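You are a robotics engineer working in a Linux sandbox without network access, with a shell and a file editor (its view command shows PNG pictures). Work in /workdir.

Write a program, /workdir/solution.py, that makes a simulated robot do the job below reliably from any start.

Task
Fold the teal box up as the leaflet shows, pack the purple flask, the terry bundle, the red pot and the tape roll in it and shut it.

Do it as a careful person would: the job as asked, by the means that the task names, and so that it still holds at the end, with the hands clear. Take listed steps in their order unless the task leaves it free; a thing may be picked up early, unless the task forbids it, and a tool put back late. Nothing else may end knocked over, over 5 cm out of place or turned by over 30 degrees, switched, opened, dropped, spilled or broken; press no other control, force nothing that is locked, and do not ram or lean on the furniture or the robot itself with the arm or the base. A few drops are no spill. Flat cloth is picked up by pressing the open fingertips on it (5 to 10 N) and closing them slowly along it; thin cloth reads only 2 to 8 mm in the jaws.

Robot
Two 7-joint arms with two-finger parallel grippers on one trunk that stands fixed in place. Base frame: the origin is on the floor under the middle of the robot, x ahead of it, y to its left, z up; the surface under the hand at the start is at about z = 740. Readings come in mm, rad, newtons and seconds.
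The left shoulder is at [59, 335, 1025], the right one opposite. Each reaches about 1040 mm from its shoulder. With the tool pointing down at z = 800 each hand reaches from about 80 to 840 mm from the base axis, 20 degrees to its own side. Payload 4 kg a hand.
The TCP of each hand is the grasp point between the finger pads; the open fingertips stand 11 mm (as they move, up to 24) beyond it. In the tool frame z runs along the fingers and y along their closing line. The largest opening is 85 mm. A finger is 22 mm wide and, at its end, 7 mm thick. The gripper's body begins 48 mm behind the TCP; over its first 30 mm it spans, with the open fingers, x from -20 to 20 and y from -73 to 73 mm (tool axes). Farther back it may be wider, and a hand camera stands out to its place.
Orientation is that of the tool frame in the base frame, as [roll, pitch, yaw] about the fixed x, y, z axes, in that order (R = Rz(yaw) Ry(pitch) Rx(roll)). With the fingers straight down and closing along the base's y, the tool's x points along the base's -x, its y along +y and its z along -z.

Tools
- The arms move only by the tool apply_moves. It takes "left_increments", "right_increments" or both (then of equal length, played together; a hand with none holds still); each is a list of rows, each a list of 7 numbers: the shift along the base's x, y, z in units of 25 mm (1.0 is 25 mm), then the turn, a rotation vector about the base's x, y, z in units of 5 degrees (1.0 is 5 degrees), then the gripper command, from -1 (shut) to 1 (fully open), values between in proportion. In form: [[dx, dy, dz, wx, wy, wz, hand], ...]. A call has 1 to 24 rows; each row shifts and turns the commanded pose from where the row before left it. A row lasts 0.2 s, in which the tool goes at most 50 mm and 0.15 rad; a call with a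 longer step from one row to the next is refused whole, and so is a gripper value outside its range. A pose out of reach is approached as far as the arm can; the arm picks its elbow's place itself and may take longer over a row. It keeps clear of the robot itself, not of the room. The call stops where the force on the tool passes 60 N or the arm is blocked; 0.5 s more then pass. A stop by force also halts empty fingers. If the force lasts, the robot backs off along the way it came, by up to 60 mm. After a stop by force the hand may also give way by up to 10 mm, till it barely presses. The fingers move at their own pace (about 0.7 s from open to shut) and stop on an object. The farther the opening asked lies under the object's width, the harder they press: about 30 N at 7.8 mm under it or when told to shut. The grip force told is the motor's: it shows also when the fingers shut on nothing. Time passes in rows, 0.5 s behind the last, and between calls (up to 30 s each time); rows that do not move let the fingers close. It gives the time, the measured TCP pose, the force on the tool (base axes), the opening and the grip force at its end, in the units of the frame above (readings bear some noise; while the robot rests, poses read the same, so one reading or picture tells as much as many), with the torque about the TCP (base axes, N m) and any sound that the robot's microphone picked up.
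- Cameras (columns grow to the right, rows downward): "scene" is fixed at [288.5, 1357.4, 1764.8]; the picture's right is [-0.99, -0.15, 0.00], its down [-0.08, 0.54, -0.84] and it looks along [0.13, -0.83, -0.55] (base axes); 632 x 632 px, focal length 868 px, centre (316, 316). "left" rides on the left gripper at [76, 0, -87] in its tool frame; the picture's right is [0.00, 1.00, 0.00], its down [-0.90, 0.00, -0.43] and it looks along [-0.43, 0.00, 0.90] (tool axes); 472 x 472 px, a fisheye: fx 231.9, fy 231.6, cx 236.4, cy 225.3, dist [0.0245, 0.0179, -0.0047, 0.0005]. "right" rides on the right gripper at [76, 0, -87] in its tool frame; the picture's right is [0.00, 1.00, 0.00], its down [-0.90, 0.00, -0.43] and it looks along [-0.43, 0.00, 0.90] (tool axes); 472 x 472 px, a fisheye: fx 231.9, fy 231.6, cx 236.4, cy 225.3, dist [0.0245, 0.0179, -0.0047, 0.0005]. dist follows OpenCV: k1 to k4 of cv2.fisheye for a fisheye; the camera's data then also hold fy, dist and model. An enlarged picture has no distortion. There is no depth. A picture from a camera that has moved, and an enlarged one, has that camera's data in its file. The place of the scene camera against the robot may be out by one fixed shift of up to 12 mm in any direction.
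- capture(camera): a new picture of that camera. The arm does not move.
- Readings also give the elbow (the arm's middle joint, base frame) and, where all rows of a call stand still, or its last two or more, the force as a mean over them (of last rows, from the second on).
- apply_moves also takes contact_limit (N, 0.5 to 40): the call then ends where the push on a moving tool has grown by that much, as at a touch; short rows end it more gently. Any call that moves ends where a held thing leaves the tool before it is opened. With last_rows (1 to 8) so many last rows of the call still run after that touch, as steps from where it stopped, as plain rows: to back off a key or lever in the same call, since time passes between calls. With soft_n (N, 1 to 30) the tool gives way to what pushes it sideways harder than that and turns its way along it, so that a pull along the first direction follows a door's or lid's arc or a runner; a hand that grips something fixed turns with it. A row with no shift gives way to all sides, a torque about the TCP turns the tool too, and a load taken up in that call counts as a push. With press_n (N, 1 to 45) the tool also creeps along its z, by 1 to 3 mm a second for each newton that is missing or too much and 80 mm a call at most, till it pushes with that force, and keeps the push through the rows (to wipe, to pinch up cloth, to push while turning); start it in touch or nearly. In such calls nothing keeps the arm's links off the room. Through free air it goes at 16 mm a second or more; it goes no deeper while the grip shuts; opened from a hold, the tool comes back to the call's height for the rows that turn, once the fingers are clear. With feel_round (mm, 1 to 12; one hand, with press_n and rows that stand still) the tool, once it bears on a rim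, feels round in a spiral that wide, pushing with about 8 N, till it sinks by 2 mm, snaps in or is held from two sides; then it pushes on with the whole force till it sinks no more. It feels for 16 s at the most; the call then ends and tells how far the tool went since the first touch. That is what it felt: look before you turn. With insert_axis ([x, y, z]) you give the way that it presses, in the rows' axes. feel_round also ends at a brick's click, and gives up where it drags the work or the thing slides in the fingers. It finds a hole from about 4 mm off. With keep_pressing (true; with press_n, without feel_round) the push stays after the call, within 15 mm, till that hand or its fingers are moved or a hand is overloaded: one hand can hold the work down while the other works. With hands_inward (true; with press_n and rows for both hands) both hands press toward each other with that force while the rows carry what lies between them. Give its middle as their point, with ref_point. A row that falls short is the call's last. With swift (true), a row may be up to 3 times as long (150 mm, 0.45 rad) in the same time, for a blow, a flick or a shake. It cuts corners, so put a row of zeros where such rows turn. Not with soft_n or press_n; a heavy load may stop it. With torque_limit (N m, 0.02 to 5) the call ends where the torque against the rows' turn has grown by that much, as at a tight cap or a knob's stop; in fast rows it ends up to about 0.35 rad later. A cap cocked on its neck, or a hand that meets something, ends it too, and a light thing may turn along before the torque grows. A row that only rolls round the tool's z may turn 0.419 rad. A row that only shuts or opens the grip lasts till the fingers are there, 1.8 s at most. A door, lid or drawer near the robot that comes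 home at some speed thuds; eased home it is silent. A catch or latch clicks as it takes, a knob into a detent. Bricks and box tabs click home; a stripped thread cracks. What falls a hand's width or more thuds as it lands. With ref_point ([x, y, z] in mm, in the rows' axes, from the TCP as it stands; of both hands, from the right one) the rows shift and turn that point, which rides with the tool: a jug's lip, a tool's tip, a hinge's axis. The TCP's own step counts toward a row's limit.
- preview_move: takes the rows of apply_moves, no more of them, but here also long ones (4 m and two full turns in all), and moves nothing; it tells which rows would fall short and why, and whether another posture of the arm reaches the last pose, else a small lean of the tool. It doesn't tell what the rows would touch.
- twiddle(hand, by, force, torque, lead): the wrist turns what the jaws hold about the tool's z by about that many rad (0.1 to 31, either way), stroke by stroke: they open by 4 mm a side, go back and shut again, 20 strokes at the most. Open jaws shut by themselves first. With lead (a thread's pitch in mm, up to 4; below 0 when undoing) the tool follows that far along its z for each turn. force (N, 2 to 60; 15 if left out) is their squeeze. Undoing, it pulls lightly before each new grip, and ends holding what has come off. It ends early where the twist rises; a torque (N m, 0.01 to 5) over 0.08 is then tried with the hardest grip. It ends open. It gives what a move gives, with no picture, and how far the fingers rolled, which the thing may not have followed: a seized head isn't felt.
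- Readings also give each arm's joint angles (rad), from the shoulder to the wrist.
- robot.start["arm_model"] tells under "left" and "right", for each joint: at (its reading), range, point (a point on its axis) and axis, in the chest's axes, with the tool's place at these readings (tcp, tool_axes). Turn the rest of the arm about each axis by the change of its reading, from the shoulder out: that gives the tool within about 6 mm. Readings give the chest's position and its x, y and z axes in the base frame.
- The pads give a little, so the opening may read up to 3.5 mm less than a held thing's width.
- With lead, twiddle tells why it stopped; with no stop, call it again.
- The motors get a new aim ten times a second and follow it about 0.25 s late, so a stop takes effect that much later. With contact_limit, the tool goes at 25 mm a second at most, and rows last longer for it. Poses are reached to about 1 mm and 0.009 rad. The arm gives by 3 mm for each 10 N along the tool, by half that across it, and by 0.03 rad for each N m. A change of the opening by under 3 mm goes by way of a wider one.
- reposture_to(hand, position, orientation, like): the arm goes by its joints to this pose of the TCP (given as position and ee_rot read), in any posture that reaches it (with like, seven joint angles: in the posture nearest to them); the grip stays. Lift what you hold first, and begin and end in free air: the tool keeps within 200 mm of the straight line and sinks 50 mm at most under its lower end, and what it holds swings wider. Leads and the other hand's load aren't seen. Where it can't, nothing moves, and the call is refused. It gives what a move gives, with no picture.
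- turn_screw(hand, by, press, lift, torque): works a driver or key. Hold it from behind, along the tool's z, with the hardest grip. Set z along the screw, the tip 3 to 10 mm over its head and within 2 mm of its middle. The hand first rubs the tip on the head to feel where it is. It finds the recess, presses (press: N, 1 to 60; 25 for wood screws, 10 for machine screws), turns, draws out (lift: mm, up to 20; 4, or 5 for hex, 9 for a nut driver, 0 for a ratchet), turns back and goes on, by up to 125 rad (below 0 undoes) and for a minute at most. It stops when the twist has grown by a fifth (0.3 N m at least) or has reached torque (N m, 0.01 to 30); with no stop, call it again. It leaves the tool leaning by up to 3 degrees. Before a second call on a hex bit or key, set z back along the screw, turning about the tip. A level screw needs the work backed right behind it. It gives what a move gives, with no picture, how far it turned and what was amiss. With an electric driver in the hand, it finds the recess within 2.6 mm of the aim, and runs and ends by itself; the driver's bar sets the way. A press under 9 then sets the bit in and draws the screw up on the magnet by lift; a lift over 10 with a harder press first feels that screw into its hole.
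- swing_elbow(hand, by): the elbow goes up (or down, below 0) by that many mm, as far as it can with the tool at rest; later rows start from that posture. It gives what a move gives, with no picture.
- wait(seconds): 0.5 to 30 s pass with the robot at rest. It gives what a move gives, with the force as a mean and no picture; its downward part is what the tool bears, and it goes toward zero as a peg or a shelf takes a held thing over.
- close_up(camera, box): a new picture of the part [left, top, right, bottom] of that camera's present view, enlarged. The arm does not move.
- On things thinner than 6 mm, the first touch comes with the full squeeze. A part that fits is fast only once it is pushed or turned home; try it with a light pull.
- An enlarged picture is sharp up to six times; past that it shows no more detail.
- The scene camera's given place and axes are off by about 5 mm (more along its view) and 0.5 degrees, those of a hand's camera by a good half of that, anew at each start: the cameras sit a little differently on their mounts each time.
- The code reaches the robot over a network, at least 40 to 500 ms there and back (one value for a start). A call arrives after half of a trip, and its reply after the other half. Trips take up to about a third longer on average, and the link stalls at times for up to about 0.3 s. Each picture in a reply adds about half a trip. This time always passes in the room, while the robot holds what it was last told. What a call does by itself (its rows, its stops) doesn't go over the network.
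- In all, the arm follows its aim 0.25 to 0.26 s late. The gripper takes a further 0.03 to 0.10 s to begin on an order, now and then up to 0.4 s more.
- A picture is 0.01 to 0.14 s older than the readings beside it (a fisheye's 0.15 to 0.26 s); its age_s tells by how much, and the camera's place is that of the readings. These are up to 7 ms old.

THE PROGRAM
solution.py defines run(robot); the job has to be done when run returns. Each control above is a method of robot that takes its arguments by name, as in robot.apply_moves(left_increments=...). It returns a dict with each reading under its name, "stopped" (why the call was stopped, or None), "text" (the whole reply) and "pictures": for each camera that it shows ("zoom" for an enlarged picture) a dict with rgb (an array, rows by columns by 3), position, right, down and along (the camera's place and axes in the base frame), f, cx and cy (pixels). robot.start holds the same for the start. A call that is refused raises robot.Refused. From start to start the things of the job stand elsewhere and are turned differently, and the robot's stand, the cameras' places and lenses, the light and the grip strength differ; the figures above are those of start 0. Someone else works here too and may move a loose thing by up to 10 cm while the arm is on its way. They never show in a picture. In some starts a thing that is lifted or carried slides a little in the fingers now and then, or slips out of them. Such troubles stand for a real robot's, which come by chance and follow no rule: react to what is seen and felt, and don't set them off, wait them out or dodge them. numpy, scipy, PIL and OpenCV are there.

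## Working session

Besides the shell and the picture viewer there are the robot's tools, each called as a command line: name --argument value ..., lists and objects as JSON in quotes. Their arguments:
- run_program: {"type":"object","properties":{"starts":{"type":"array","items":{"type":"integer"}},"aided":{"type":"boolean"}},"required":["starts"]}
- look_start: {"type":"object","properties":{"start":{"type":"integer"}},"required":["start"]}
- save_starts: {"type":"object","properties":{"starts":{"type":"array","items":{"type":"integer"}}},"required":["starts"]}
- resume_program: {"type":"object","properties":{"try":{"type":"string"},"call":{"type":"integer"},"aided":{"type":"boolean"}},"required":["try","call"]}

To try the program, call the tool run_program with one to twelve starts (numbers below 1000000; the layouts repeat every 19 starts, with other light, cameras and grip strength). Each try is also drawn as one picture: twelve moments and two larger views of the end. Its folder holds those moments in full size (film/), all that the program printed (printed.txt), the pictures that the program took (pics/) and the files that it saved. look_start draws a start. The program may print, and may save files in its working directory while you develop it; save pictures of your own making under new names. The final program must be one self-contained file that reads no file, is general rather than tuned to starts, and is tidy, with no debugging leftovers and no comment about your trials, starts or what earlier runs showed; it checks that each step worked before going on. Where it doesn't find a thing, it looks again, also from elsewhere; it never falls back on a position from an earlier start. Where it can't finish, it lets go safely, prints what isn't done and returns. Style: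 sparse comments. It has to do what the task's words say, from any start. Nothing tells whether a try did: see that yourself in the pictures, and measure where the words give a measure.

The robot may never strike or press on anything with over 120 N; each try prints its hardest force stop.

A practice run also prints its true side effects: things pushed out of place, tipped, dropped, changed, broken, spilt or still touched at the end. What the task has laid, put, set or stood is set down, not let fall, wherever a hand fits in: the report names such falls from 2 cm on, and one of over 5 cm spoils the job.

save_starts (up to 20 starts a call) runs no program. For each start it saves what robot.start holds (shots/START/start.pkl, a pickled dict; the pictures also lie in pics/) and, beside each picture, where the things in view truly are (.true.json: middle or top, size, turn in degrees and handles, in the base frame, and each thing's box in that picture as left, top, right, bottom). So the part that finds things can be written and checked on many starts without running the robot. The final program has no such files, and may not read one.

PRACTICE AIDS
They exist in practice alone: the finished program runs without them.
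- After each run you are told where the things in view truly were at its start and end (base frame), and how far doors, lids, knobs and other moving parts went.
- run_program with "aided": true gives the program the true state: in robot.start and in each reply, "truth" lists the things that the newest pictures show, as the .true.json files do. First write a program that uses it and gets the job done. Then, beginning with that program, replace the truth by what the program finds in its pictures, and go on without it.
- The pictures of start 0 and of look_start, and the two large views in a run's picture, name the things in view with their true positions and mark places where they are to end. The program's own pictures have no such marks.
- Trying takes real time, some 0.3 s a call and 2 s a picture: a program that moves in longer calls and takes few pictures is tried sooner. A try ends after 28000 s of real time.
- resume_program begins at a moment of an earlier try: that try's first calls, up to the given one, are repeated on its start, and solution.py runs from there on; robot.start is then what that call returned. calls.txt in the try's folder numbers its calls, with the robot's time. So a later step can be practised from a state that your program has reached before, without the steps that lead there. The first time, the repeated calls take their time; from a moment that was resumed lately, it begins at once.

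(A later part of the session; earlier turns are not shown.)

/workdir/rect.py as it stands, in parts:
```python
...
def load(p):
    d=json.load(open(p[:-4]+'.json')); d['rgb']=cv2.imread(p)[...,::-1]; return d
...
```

resume_program --try "014_start2" --call 37 --aided true

```text
start 2: the program ran to its end; ended at 132 s after 32 calls; force stops 0; side effects: kit box lid is still touched; kit box right side is still touched; picture: runs/016_start2/film.png
truly, at the start (base frame, mm): teal box middle [505.0, -83.0, 741.0], turned -179.0 degrees; purple flask middle [478.0, 158.0, 753.0], turned -169.0 degrees; teal box inside top [505.0, -85.0, 743.0], turned -179.0 degrees; terry bundle middle [628.0, 272.0, 754.0], turned 25.0 degrees; red pot middle [348.0, 116.0, 752.0], turned -64.0 degrees; tape roll middle [466.0, 253.0, 749.0], turned 114.0 degrees; teal box inner wall middle [500.0, 89.0, 741.0], turned to -0.0 degrees (shut 90.0, open 0.0); teal box right side middle [395.0, -86.0, 741.0], turned to 0.0 degrees (shut 90.0, open 0.0); teal box right back ear middle [398.0, -200.0, 741.0], turned to 0.0 degrees (shut 90.0, open 0.0); teal box back wall middle [508.0, -198.0, 741.0], turned to -0.0 degrees (shut 90.0, open 0.0); teal box wall top middle [501.0, 61.0, 741.0], turned to -0.0 degrees (shut 90.0, open 0.0); teal box front wall middle [502.0, 32.0, 741.0], turned to -0.0 degrees (shut 90.0, open 0.0); teal box right front ear middle [392.0, 29.0, 741.0], turned to -0.0 degrees (shut 90.0, open 0.0); teal box left side middle [614.0, -80.0, 741.0], turned to 0.0 degrees (shut 90.0, open 0.0); teal box right lid wing middle [411.0, -313.0, 741.0], turned to 0.0 degrees (shut 90.0, open 0.0); teal box left front ear middle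 [611.0, 35.0, 741.0], turned to -0.0 degrees (shut 90.0, open 0.0)
truly, at the end (base frame, mm): teal box middle [458.0, -84.0, 741.0], turned -178.0 degrees; purple flask middle [478.0, 158.0, 753.0], turned -169.0 degrees; teal box inside top [458.0, -85.0, 743.0], turned -178.0 degrees; terry bundle middle [628.0, 272.0, 754.0], turned 25.0 degrees; red pot middle [348.0, 116.0, 752.0], turned -64.0 degrees; tape roll middle [466.0, 253.0, 749.0], turned 114.0 degrees; teal box lid middle [466.0, -308.0, 741.0], turned to -0.0 degrees (shut 90.0, open 0.0); teal box right side middle [377.0, -87.0, 767.0], turned to 95.0 degrees (shut 90.0, open 0.0); teal box left lid wing middle [566.0, -308.0, 742.0], turned to 0.3 degrees (shut 90.0, open 0.0); teal box right back ear middle [376.0, -201.0, 767.0], turned to -9.2 degrees (shut 90.0, open 0.0); teal box lid flap middle [470.0, -413.0, 741.0], turned to 0.3 degrees (shut 90.0, open 0.0); teal box back wall middle [462.0, -198.0, 741.0], turned to 0.0 degrees (shut 90.0, open 0.0); teal box right lid wing middle [367.0, -315.0, 741.0], turned to 0.3 degrees (shut 90.0, open 0.0); teal box left back ear middle [572.0, -194.0, 742.0], turned to 0.2 degrees (shut 90.0, open 0.0); teal box right front ear middle [368.0, 28.0, 767.0], turned to -9.3 degrees (shut 90.0, open 0.0); teal box front wall middle [454.0, 31.0, 742.0], turned to 0.1 degrees (shut 90.0, open 0.0)
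truly, parts that move: teal box inner wall turns from 90 (shut) to 0 (open) degrees: -0 at the start, -0 to -0 on the way, -0 at the end; teal box right side turns from 90 (shut) to 0 (open) degrees: 0 at the start, 0 to 95.3 on the way, 95 at the end; teal box right back ear turns from 90 (shut) to 0 (open) degrees: 0 at the start, -9.3 to 0 on the way, -9.2 at the end; teal box back wall turns from 90 (shut) to 0 (open) degrees: -0 at the start, -0.1 to 0.1 on the way, 0 at the end; teal box wall top turns from 90 (shut) to 0 (open) degrees: -0 at the start, -0 to -0 on the way, -0 at the end; teal box front wall turns from 90 (shut) to 0 (open) degrees: -0 at the start, -0 to 0.1 on the way, 0.1 at the end; teal box right front ear turns from 90 (shut) to 0 (open) degrees: -0 at the start, -9.3 to -0 on the way, -9.3 at the end; teal box left side turns from 90 (shut) to 0 (open) degrees: 0 at the start, 0 to 0.2 on the way, 0.2 at the end
slide | r [-63.0 -282.9 2.5] e[1.3 -2.9 -3.5] a0.4 F[-0.1 -4.2 8.7] w0.0 
[ 0.  -4.2  8.7]
slide | r [-62.7 -263.2 2.5] e[0.9 -3.2 -3.5] a0.5 F[0.4 -4.8 10.4] w0.0 
[ 0.6 -4.8 10.4]
slide | r [-63.2 -262.3 5.2] e[1.1 -2.2 -0.8] a0.7 F[-0.3 -5.6 11.6] w0.0 
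[-0.1 -5.6 11.6]
slide | r [-62.5 -242.1 5.0] e[1.1 -2.1 -1.0] a0.5 F[-1.1 -5.6 9.9] w0.0 
[-0.9 -5.6  9.9]
slide | r [-138.0 -342.7 -0.5] e[1.3 -2.6 -3.5] a0.4 F[-0.3 -5.2 9.7] w0.0 
[-0.1 -5.2  9.7]
slide | r [-137.1 -322.0 -0.3] e[1.5 -1.9 -3.3] a0.4 F[-0.1 -5.1 9.1] w0.0 
[ 0.1 -5.1  9.1]
     Rback_ear=-9 Rfront_ear=-9 Rside=86 | box [ 2. -2.  2.] 0.0 0
  !! ['right hand out of reach, approached as far as the arm can: row 13 (row 13: the arm would meet the other arm; short by 14.0 mm and 0.122 rad)']
pinch | r [-77.2 -22.5 49.5] e[7.8 -2.5 19.5] a1.0 F[2.8 -11.8 46.3] w3.1 
34.3
pull | r [-77.5 -22.4 49.5] e[7.3 -10.4 19.5] a1.0 F[2.3 -20.3 46.8] w3.1 
     Rback_ear=-9 Rfront_ear=-9 Rside=95 | box [ 2. -2.  1.] 0.0 0
pull | r [-77.5 -22.4 49.4] e[7.0 -18.4 19.4] a1.0 F[2.7 -20.8 46.4] w3.1 
     Rback_ear=-9 Rfront_ear=-9 Rside=95 | box [ 2. -2.  1.] 0.0 0
pull | r [-77.5 -22.3 49.4] e[6.7 -26.3 19.4] a1.0 F[2.9 -20.5 46.3] w3.1 
     Rback_ear=-9 Rfront_ear=-9 Rside=95 | box [ 2. -2.  1.] 0.0 0
```

```bash
cd /workdir; ls; cat dev/lib.py; cat dev/ops.py; cat dev/e1.py; cat last.sh mont.py; ls runs 2>/dev/null | tail -20
```

```text
dev
geo.py
last.sh
mont.py
pics
rect.py
runs
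shots
solution.py
start0
import time
import numpy as np
import cv2
from scipy.spatial.transform import Rotation as Rot

Z = np.array([0., 0., 1.])
HANDS = ('left', 'right')
DOWN = np.diag([1., -1., -1.])
def unit(v):
    v = np.asarray(v, float); return v / np.linalg.norm(v)
def tip_len(w):
    return 11 + np.sqrt(57.5**2 - (37 - (85.4 - w) / 2)**2) - 44
def rot(axis, deg):
    return Rot.from_rotvec(unit(axis) * np.radians(deg)).as_matrix()
def orient(o):
    az, lx, ly = o
    return Rot.from_rotvec(np.radians([-ly, lx, 0])).as_matrix() @ rot(Z, az) @ DOWN
def unorient(R, near):
    up = -R[:, 2]; n = np.hypot(*up[:2])
    l = up[:2] / max(n, 1e-9) * np.degrees(np.arctan2(n, up[2]))
    x = (Rot.from_rotvec(np.radians([-l[1], l[0], 0])).as_matrix().T @ R)[:, 0]
    az = np.degrees(np.arctan2(x[1], x[0]))
    return np.array([near + (az - near + 180) % 360 - 180, *l])

class Bot:
    """poses: [tipx, tipy, tipz, az, leanx, leany, w]"""
    def __init__(s, robot):
        s.robot = robot; s.last = robot.start if 'left_position' in robot.start else robot.wait(seconds=.5); s.cmd = {}; s.T = {}
        for h, sg in (('left', -1), ('right', 1)):
            q = s.last[h + '_joint angles']
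            w = s.last[h + '_opening']; w = 85. if w > 82 else 0. if w < 4 else w
            s.cmd[h] = np.array([0, 0, 0, sg * (np.degrees(q[6]) + 37), 0, 0, w]); s.sync(h)
        s.take(robot.start)
        if 'teal box' not in s.T and 'truth' in robot.start or 'arm_model' not in robot.start or not robot.start.get('pictures'): s.take(robot.capture(camera='right'))
    def take(s, r):
        if 'left_position' in r: s.last = r
        for t in r.get('truth', []) or []: s.T[t['name'].replace('teal box ', '')] = t
        return r
    def pose(s, h):
        R = Rot.from_euler('xyz', s.last[h + '_ee_rot']).as_matrix(); w = s.cmd[h][6]
        return np.r_[np.array(s.last[h + '_position']) + R[:, 2] * tip_len(w), unorient(R, s.cmd[h][3]), w]
    def force(s, h): return np.array(s.last[h + '_ft_force'])
    def sync(s, h): s.cmd[h] = s.pose(h)
    def go(s, left=None, right=None, step=30., turn=0.13, **kw):
        ways = {h: np.atleast_2d(np.array(v, float)) for h, v in (('left', left), ('right', right)) if v is not None}
        n = max(len(v) for v in ways.values()); seq = {h: [s.cmd[h]] for h in ways}
        def tcp(q):
            R = orient(q[3:6]); return q[:3] - R[:, 2] * tip_len(q[6]), R
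        for i in range(n):
            k = 1; goal = {h: v[min(i, len(v) - 1)] for h, v in ways.items()}
            for h, q in goal.items():
                d = q - seq[h][-1]
                k = max(k, np.linalg.norm(tcp(q)[0] - tcp(seq[h][-1])[0]) / step, np.radians(np.linalg.norm(d[3:6])) / turn)
            k = int(np.ceil(k - 1e-6))
            for h, q in goal.items():
                a = seq[h][-1]; seq[h] += [a + (q - a) * j / k for j in range(1, k + 1)]
        rows = {}
        for h, v in seq.items():
            t = [tcp(q) for q in v]
            rows[h] = [[float(x) for x in np.r_[(b[0] - a[0]) / 25, np.degrees(Rot.from_matrix(b[1] @ a[1].T).as_rotvec()) / 5, np.clip(q[6] / 42.5 - 1, -1, 1)]] for a, b, q in zip(t, t[1:], v[1:])]
        m = len(next(iter(rows.values())))
        for i in range(0, m, 24):
            r = s.take(s.robot.apply_moves(**{h + '_increments': v[i:i + 24] for h, v in rows.items()}, **kw))
            for h in ways: s.cmd[h] = seq[h][min(i + 24, m)]
            odd = [l for l in r['text'].split('\n') if 'reach' in l or 'sound' in l or 'heard' in l or 'click' in l]
            if odd: print('  !!', odd)
            if r['stopped'] or any('reach' in l for l in odd):
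                for h in ways: s.sync(h)
                return r
        return r
    def rel(s, h, d):
        q = s.cmd[h].copy(); q[:len(d)] += d; return q
    def setbox(s, c=None, yaw=None):
        s.o = np.r_[(c if c is not None else s.T['teal box']['centre'])[:2], 740.]; s.th = (yaw if yaw is not None else (s.T['teal box']['yaw'] % 360) - 180); s.Rb = rot(Z, s.th)
    def P(s, u, v, z, az, lu=0, lv=0, w=0):
        return np.r_[s.o + s.Rb @ [u, v, z], az + s.th, (s.Rb @ [lu, lv, 0])[:2], w]
    def local(s, q):
        return np.r_[(q[:3] - s.o) @ s.Rb, q[3] - s.th, (np.r_[q[4:6], 0] @ s.Rb)[:2], q[6]]
    def show(s, tag='', hands=HANDS):
        o = tag
        f = lambda v: '[' + ' '.join(f'{x:.1f}' for x in v) + ']'
        for h in hands:
            q = s.pose(h); F = np.array(s.last.get(h + '_mean force', s.last[h + '_ft_force']))
            o += f" | {h[0]} {f(s.local(q)[:3])} e{f((q - s.cmd[h])[:3] @ s.Rb)} a{np.linalg.norm((q - s.cmd[h])[3:6]):.1f} F{f(F @ s.Rb)} w{s.last[h + '_opening']}"
        print(o, (s.last['stopped'] or '')[:60])
    def angles(s, cam='scene', *names):
        if cam:
            old = s.T; s.T = {}
            for c in cam.split(): s.take(s.robot.capture(camera=c))
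            new = s.T; s.T = {**old, **new}
        else: new = s.T
        t = s.T['teal box']
        print('    ', ' '.join(f"{n.replace('left ', 'L').replace('right ', 'R').replace(' ', '_')}={t['now']:.0f}" for n, t in sorted(new.items()) if 'now' in t and (abs(t['now']) > .5 or n in names)), '| box', ((np.array(t['centre']) - s.o) @ s.Rb).round(), (t['yaw'] - s.th) % 360 - 180, t['tilt'])

def project(c, P):
    d = np.asarray(P, float) - c['position']; x = d @ c['right']; y = d @ c['down']; z = d @ c['along']
    if c.get('model') == 'fisheye':
        r = np.hypot(x, y) + 1e-9; t = np.arctan2(r, z); k = c['dist']; td = t * (1 + k[0] * t**2 + k[1] * t**4 + k[2] * t**6 + k[3] * t**8)
        return np.stack([c['f'] * td * x / r + c['cx'], c['fy'] * td * y / r + c['cy']], -1)
    return np.stack([c['f'] * x / z + c['cx'], c['f'] * y / z + c['cy']], -1)
def zoom(b, cam, p, half, name=None):
    c = b.take(b.robot.capture(camera=cam))['pictures'][cam]
    q = project(c, p); n = c['rgb'].shape[0]; q = np.clip(q, half, n - half)
    z = b.robot.close_up(camera=cam, box=[int(q[0] - half), int(q[1] - half), int(q[0] + half), int(q[1] + half)])['pictures']['zoom']
    if name: cv2.imwrite(name + '.png', z['rgb'][..., ::-1])
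    return z

def pad(q, side=1, depth=0., edge=0.):
    """pose whose finger `side` (+1: tool +y) has the end of its pad face at q[:3]"""
    q = np.array(q, float); R = orient(q[3:6])
    q[:3] -= R[:, 1] * side * (q[6] / 2 + depth) + R[:, 0] * edge
    return q

def at(q, x=0., y=0., z=0.):
    """pose whose tool point (x, y, z), counted from the fingertips' middle, lies at q[:3]"""
    q = np.array(q, float); q[:3] -= orient(q[3:6]) @ [x, y, z]; return q
def up(q, d):
    q = np.array(q, float); q[2] += d; return q
def hold(b, h, q, force, bias=(0, 0)):
    b.go(**{h: [up(q, 70), up(q, 9)]})
    b.axis = [float(x) for x in unit(b.Rb @ [bias[0], bias[1], -1])]
    b.go(**{h: [b.cmd[h]] * 9}, press_n=force, keep_pressing=True, insert_axis=b.axis)
def release(b, h, d=100):
    b.go(**{h: [b.cmd[h]] * 8}, press_n=1.5, insert_axis=b.axis); b.sync(h)
    b.go(**{h: up(b.cmd[h], 30)}, step=15); b.sync(h)
    b.go(**{h: up(b.cmd[h], d - 30)})

def fold_flat(b, h, hinge, n, length, az, final, preload=12., dwell=2):
    hinge = np.array(hinge, float); n = np.array(n, float)
    side = -np.sign(np.cos(np.radians(az)) * n[0] + np.sin(np.radians(az)) * n[1])
    def F(s, z, out=0.):
        return at(b.P(*(hinge + n * s), z, az, *(n * out)), 11 * side)
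    b.go(**{h: [F(length + 6, 70), F(length + 6, 4)]})
    b.go(**{h: [F(length + 6, -2.5), F(length + 1, -2.5)] + [F(length - preload, -2.5)] * 3}, step=3); b.show('in')
    arc = lambda a, r: F(r * np.cos(np.radians(a)) - preload, length * np.sin(np.radians(a)) + 3)
    b.go(**{h: [arc(a, length) for a in (0, 5, 10, 15, 20, 25, 30, 34, 34, 34)]}, step=3); b.show('arc', [h]); b.angles(h)
    if np.linalg.norm(b.force(h)) < 3: return
    b.go(**{h: [F(length * .9, length * .55), F(length + 6, length * .5), F(length + 6, 2)]}, step=8)
    d = 9
    def push(a):
        c, s = np.cos(np.radians(a)), np.sin(np.radians(a))
        pre = np.interp(a, [15, 35, 70], [9, 7, 2])
        if a <= 90: return F(length * c - pre, max(1.5 + length * s - d + 2 * c, 1.5), np.interp(a, [15, 50], [0, 0]))
        r = length - d; return F(r * c - 2 * s, 1.5 + r * s - np.interp(a, [90, 160, 180], [0, 1, -2.5]) * -c)
    b.go(**{h: F(length * .96 - 9, 2)}, step=5)
    for a0, a1 in ((15, 50), (55, 90), (95, 130), (135, final)):
        b.go(**{h: [push(a) for a in np.arange(a0, a1 + 1, 5)] + [push(a1)] * 2}); b.show(f'push{a1}', [h]); b.angles(h)
    if dwell: b.robot.wait(seconds=dwell)
    b.go(**{h: [push(a) for a in np.arange(final, 94, -10)] + [F(22, length - d), F(22, 90)]}); b.angles(h)
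def run(robot):
    b = Bot(robot); b.setbox([456, -82.5], 2); P = b.P; h = 'right'
    for u, v, z, l in ((-65, -300, 3, 0), (-65, -280, 3, 15), (-140, -360, 0, 0)):
        q = P(u, v, z + 3, 180, -l, 0)
        b.go(right=[up(q, 30), q]); b.go(right=[b.cmd[h]] * 8, press_n=10, insert_axis=[0, 0, -1])
        for i in range(2):
            b.go(right=b.rel(h, [0, 20, 0]), step=2, press_n=10, insert_axis=[0, 0, -1]); b.show('slide', [h]); print(b.force(h))
        b.axis = [0, 0, -1]; release(b, h, 40)
    b.go(right=P(-140, -200, 120, 180)); b.angles(h)
    # pinch the side and pull up
    b.go(right=[P(-85, -20, 120, 90, 0, 0, 30), P(-85, -20, 30, 90, 0, 0, 30)])
    b.go(right=[P(-85, -20, 30, 90, 0, 0, 0)] * 5); b.show('pinch', [h]); print(b.last['right_grasp_force'])
    for i in range(3):
        b.go(right=[b.rel(h, [0, 8, 0])] * 3, step=2); b.show('pull', [h]); b.angles(h)
#!/bin/bash
d=$(ls -d /workdir/runs/* | tail -1); echo $d; cut -c1-${1:-260} $d/printed.txt
import sys,glob,cv2,numpy as np,os
d=sorted(glob.glob('/workdir/runs/*'))[-1]
a=sys.argv[1:]
W=int(a[0]); n=int(a[1]); fs=[]
for x in a[2:]:
    if x.startswith('@'): d=glob.glob(f'/workdir/runs/{x[1:]}*')[0]; continue
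    fs+=sorted(glob.glob(x if x.startswith('/') else d+'/'+x))
ims=[]
for f in fs:
    im=cv2.imread(f); im=cv2.resize(im,(W,W),interpolation=cv2.INTER_AREA)
    cv2.putText(im,os.path.basename(f)[:-4],(3,14),0,.5,(0,255,255),1); ims.append(im)
while len(ims)%n: ims.append(ims[0]*0)
cv2.imwrite('/workdir/pics/m.png',np.vstack([np.hstack(ims[i:i+n]) for i in range(0,len(ims),n)]))
002_start8
003_start18
004_start18
005_start18
006_start18
007_start18
008_start18
009_start18
010_start2
011_start2
012_start2
013_start2
014_start2
015_start2
016_start2
```

View /workdir/start0/pics/000_scene.png

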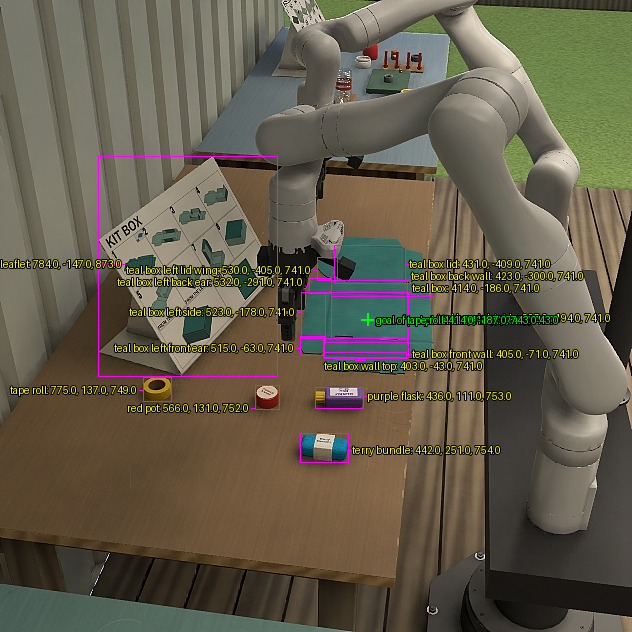

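```bash
cd /workdir; ls pics | head -50; cat rect.py geo.py; python3 -c "
import json
d=json.load(open('shots/2/pics/000_scene.true.json')) if __import__('os').path.exists('shots/2/pics/000_scene.true.json') else None
print(json.dumps(d)[:5000])"; ls shots/2 shots/2/pics; cat runs/014_start2/printed.txt | cut -c1-220
```

```text
all_left.png
all_right.png
all_scene.png
blank.png
leaf.png
m.png
s17.png
tops.png
import json,numpy as np,cv2
def load(p):
    d=json.load(open(p[:-4]+'.json')); d['rgb']=cv2.imread(p)[...,::-1]; return d
def proj(c,P):
    d=P-np.array(c['position']); x=d@np.array(c['right']); y=d@np.array(c['down']); z=d@np.array(c['along'])
    if c.get('model')=='fisheye':
        r=np.hypot(x,y)+1e-9; t=np.arctan2(r,z); k=c['dist']; td=t*(1+k[0]*t**2+k[1]*t**4+k[2]*t**6+k[3]*t**8)
        return np.stack([c['f']*td*x/r+c['cx'],c['fy']*td*y/r+c['cy']],-1)
    return np.stack([c['f']*x/z+c['cx'],c['f']*y/z+c['cy']],-1)
def rect(c,o,th,u0,u1,v0,v1,s,z=743):
    U,V=np.meshgrid(np.arange(u0,u1,1/s),np.arange(v1,v0,-1/s))
    P=np.stack([o[0]+U*np.cos(th)-V*np.sin(th),o[1]+U*np.sin(th)+V*np.cos(th),0*U+z],-1)
    q=(proj(c,P)-0.5).astype(np.float32)
    return cv2.remap(np.ascontiguousarray(c['rgb']),q[...,0],q[...,1],cv2.INTER_LINEAR)
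import json,numpy as np,collections
acc=collections.defaultdict(list)
for s in range(19):
    T={}
    for c in ['scene','left','right']:
        for t in json.load(open(f'shots/{s}/pics/000_{c}.true.json'))['things']: T[t['name']]=t
    b=T['teal box']; c=np.array(b['centre'][:2]); th=np.radians(b['yaw']-180)
    # refine with sides
    R=np.array([[np.cos(th),-np.sin(th)],[np.sin(th),np.cos(th)]])
    for n,t in T.items():
        if 'moves' in t:
            acc[n].append(np.r_[(np.array(t['centre'][:2])-c)@R,(np.array(t['pivot'][:2])-c)@R, (np.array(t.get('handles',[t['centre']])[0][:2])-c)@R])
    if 'leaflet' in T:
        l=T['leaflet']; print(s,'leaflet',((np.array(l['centre'][:2])-c)@R).round(),l['yaw'],b['yaw'])
for n,a in sorted(acc.items()): print(n,len(a),np.mean(a,0).round(1))
{"time_s": 0.0, "things": [{"name": "teal box", "centre": [505.0, -83.0, 741.0], "size": [168.0, 178.0, 3.0], "yaw": -179.0, "tilt": 0, "foot_top_z": [740.0, 743.0], "box": [261, 276, 349, 342]}, {"name": "purple flask", "centre": [478.0, 158.0, 753.0], "size": [88.0, 36.0, 26.0], "yaw": -169.0, "tilt": 0, "foot_top_z": [740.0, 766.0], "box": [284, 386, 332, 409]}, {"name": "teal box inside", "top": [505.0, -85.0, 743.0], "size": [141.0, 141.0], "yaw": -179.0}, {"name": "terry bundle", "centre": [628.0, 272.0, 754.0], "size": [80.0, 36.0, 28.0], "yaw": 25.0, "tilt": 0, "foot_top_z": [740.0, 768.0], "box": [196, 426, 242, 456]}, {"name": "red pot", "centre": [348.0, 116.0, 752.0], "size": [43.0, 43.0, 24.0], "yaw": -64.0, "tilt": 0, "foot_top_z": [740.0, 764.0], "box": [367, 373, 390, 397]}, {"name": "tape roll", "centre": [466.0, 253.0, 749.0], "size": [50.0, 50.0, 19.0], "yaw": 114.0, "tilt": 0, "foot_top_z": [740.0, 759.0], "box": [296, 426, 323, 455]}, {"name": "teal box inner wall",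 "centre": [500.0, 89.0, 741.0], "handles": [[500.0, 106.0, 741.0]], "moves": "turns", "axis": [1.0, 0.03, 0.0], "pivot": [501.0, 64.0, 741.0], "now": -0.0, "shut_open": [90.0, 0.0], "box": [259, 359, 343, 385]}, {"name": "teal box right side", "centre": [395.0, -86.0, 741.0], "moves": "turns", "axis": [-0.03, 1.0, 0.0], "pivot": [421.0, -85.0, 741.0], "now": 0.0, "shut_open": [90.0, 0.0], "box": [345, 279, 373, 342]}, {"name": "teal box right back ear", "centre": [398.0, -200.0, 741.0], "handles": [[403.0, -222.0, 741.0]], "moves": "turns", "axis": [-1.0, -0.03, 0.0], "pivot": [397.0, -171.0, 741.0], "now": 0.0, "shut_open": [90.0, 0.0], "box": [350, 274, 372, 280]}, {"name": "teal box back wall", "centre": [508.0, -198.0, 741.0], "moves": "turns", "axis": [-1.0, -0.03, 0.0], "pivot": [507.0, -172.0, 741.0], "now": -0.0, "shut_open": [90.0, 0.0], "box": [303, 259, 349, 278]}, {"name": "teal box wall top", "centre": [501.0, 61.0, 741.0], "moves": "turns", "axis": [1.0, 0.03, 0.0], "pivot": [501.0, 57.0, 741.0], "now": -0.0, "shut_open": [90.0, 0.0], "box": [260, 356, 343, 363]}, {"name": "teal box front wall", "centre": [502.0, 32.0, 741.0], "moves": "turns", "axis": [1.0, 0.03, 0.0], "pivot": [502.0, 6.0, 741.0], "now": -0.0, "shut_open": [90.0, 0.0], "box": [258, 337, 346, 362]}, {"name": "teal box right front ear", "centre": [392.0, 29.0, 741.0], "handles": [[396.0, 52.0, 741.0]], "moves": "turns", "axis": [1.0, 0.03, 0.0], "pivot": [392.0, 0.0, 741.0], "now": -0.0, "shut_open": [90.0, 0.0], "box": [346, 340, 370, 365]}, {"name": "teal box left side", "centre": [614.0, -80.0, 741.0], "moves": "turns", "axis": [0.03, -1.0, 0.0], "pivot": [589.0, -81.0, 741.0], "now": 0.0, "shut_open": [90.0, 0.0], "box": [237, 274, 262, 336]}, {"name": "teal box right lid wing", "centre":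 [411.0, -313.0, 741.0], "handles": [[396.0, -325.0, 741.0]], "moves": "turns", "axis": [-0.03, 1.0, 0.0], "pivot": [431.0, -309.0, 741.0], "now": 0.0, "shut_open": [90.0, 0.0], "box": [351, 213, 369, 223]}, {"name": "teal box left front ear", "centre": [611.0, 35.0, 741.0], "handles": [[600.0, 57.0, 741.0]], "moves": "turns", "axis": [1.0, 0.03, 0.0], "pivot": [613.0, 6.0, 741.0], "now": -0.0, "shut_open": [90.0, 0.0], "box": [235, 334, 260, 359]}]}
shots/2:
pics
start.pkl

shots/2/pics:
000_left.json
000_left.png
000_left.true.json
000_right.json
000_right.png
000_right.true.json
000_scene.json
000_scene.png
000_scene.true.json
press | r [-1.3 -59.8 2.4] e[-1.3 0.2 -5.6] a0.3 F[-1.7 -1.1 7.6] w0.0 
drag | r [-67.3 -56.9 2.5] e[2.7 1.8 -5.5] a0.6 F[3.7 -0.5 10.8] w0.0 
      | box [-49.   2.   1.] 1.0 0
hold | l [38.1 0.6 3.5] e[-1.9 0.6 -10.5] a2.1 F[-2.0 5.2 24.4] w0.0 | r [-152.0 0.7 120.2] e[-2.0 0.7 0.2] a0.2 F[0.1 -0.0 -0.0] w0.0 
in | l [38.9 0.0 3.4] e[-1.1 0.0 -10.6] a2.2 F[-1.9 7.1 38.7] w0.0 | r [-145.6 1.7 -0.0] e[-11.6 1.7 2.5] a1.2 F[-19.9 0.3 12.8] w0.0 
arc | r [-132.8 0.1 31.0] e[-7.5 0.1 -0.5] a1.0 F[-12.1 -1.2 3.4] w0.0 
     Rside=38 | box [ 3. -1.  1.] 0.0 0
push50 | r [-125.6 -0.0 31.6] e[-2.7 -0.0 -1.3] a0.4 F[-3.8 0.1 -1.1] w0.0 
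     Rside=50 | box [ 3. -1.  1.] 0.0 0
push90 | r [-94.8 0.8 43.1] e[-1.8 0.8 -0.4] a0.3 F[-3.8 -0.2 1.5] w0.0 
     Rside=88 | box [ 3. -1.  1.] 0.0 0
push130 | r [-67.6 1.0 35.0] e[-1.1 1.0 1.7] a0.1 F[-2.1 0.5 3.0] w0.0 
     Rside=127 | box [ 3. -1.  1.] 0.0 0
push150 | r [-59.1 1.0 26.6] e[-1.5 1.0 4.8] a0.1 F[-7.1 -1.2 12.2] w0.0 
     Rback_ear=-20 Rfront_ear=-20 Rside=144 | box [ 3. -1.  1.] 0.0 0
     Rback_ear=-13 Rfront_ear=-13 Rside=87 | box [ 3. -2.  1.] 0.0 0
     Rback_ear=-13 Rfront_ear=-13 Rside=87 | box [-0. -1.  1.] 0.0 0
hold | l [32.8 -240.5 3.1] e[-2.2 -0.5 -11.9] a2.2 F[-1.3 6.6 19.4] w0.0 | r [-135.6 -238.4 120.3] e[-0.6 1.6 0.3] a0.2 F[0.0 -0.2 -0.1] w0.0 
in | l [32.9 -240.8 3.0] e[-2.1 -0.8 -12.0] a2.2 F[-3.0 13.2 40.0] w0.0 | r [-131.5 -239.7 -0.2] e[-10.5 0.3 2.3] a0.9 F[-13.8 1.3 12.6] w0.0 
arc | r [-114.3 -239.1 26.3] e[-0.5 0.9 -0.5] a0.2 F[0.1 0.2 0.0] w0.0 
     Rback_ear=-13 Rside=87 | box [ 2. -1.  2.] 0.0 0
     Rback_ear=-13 Rside=87 | box [ 2. -0.  2.] 0.0 0
```

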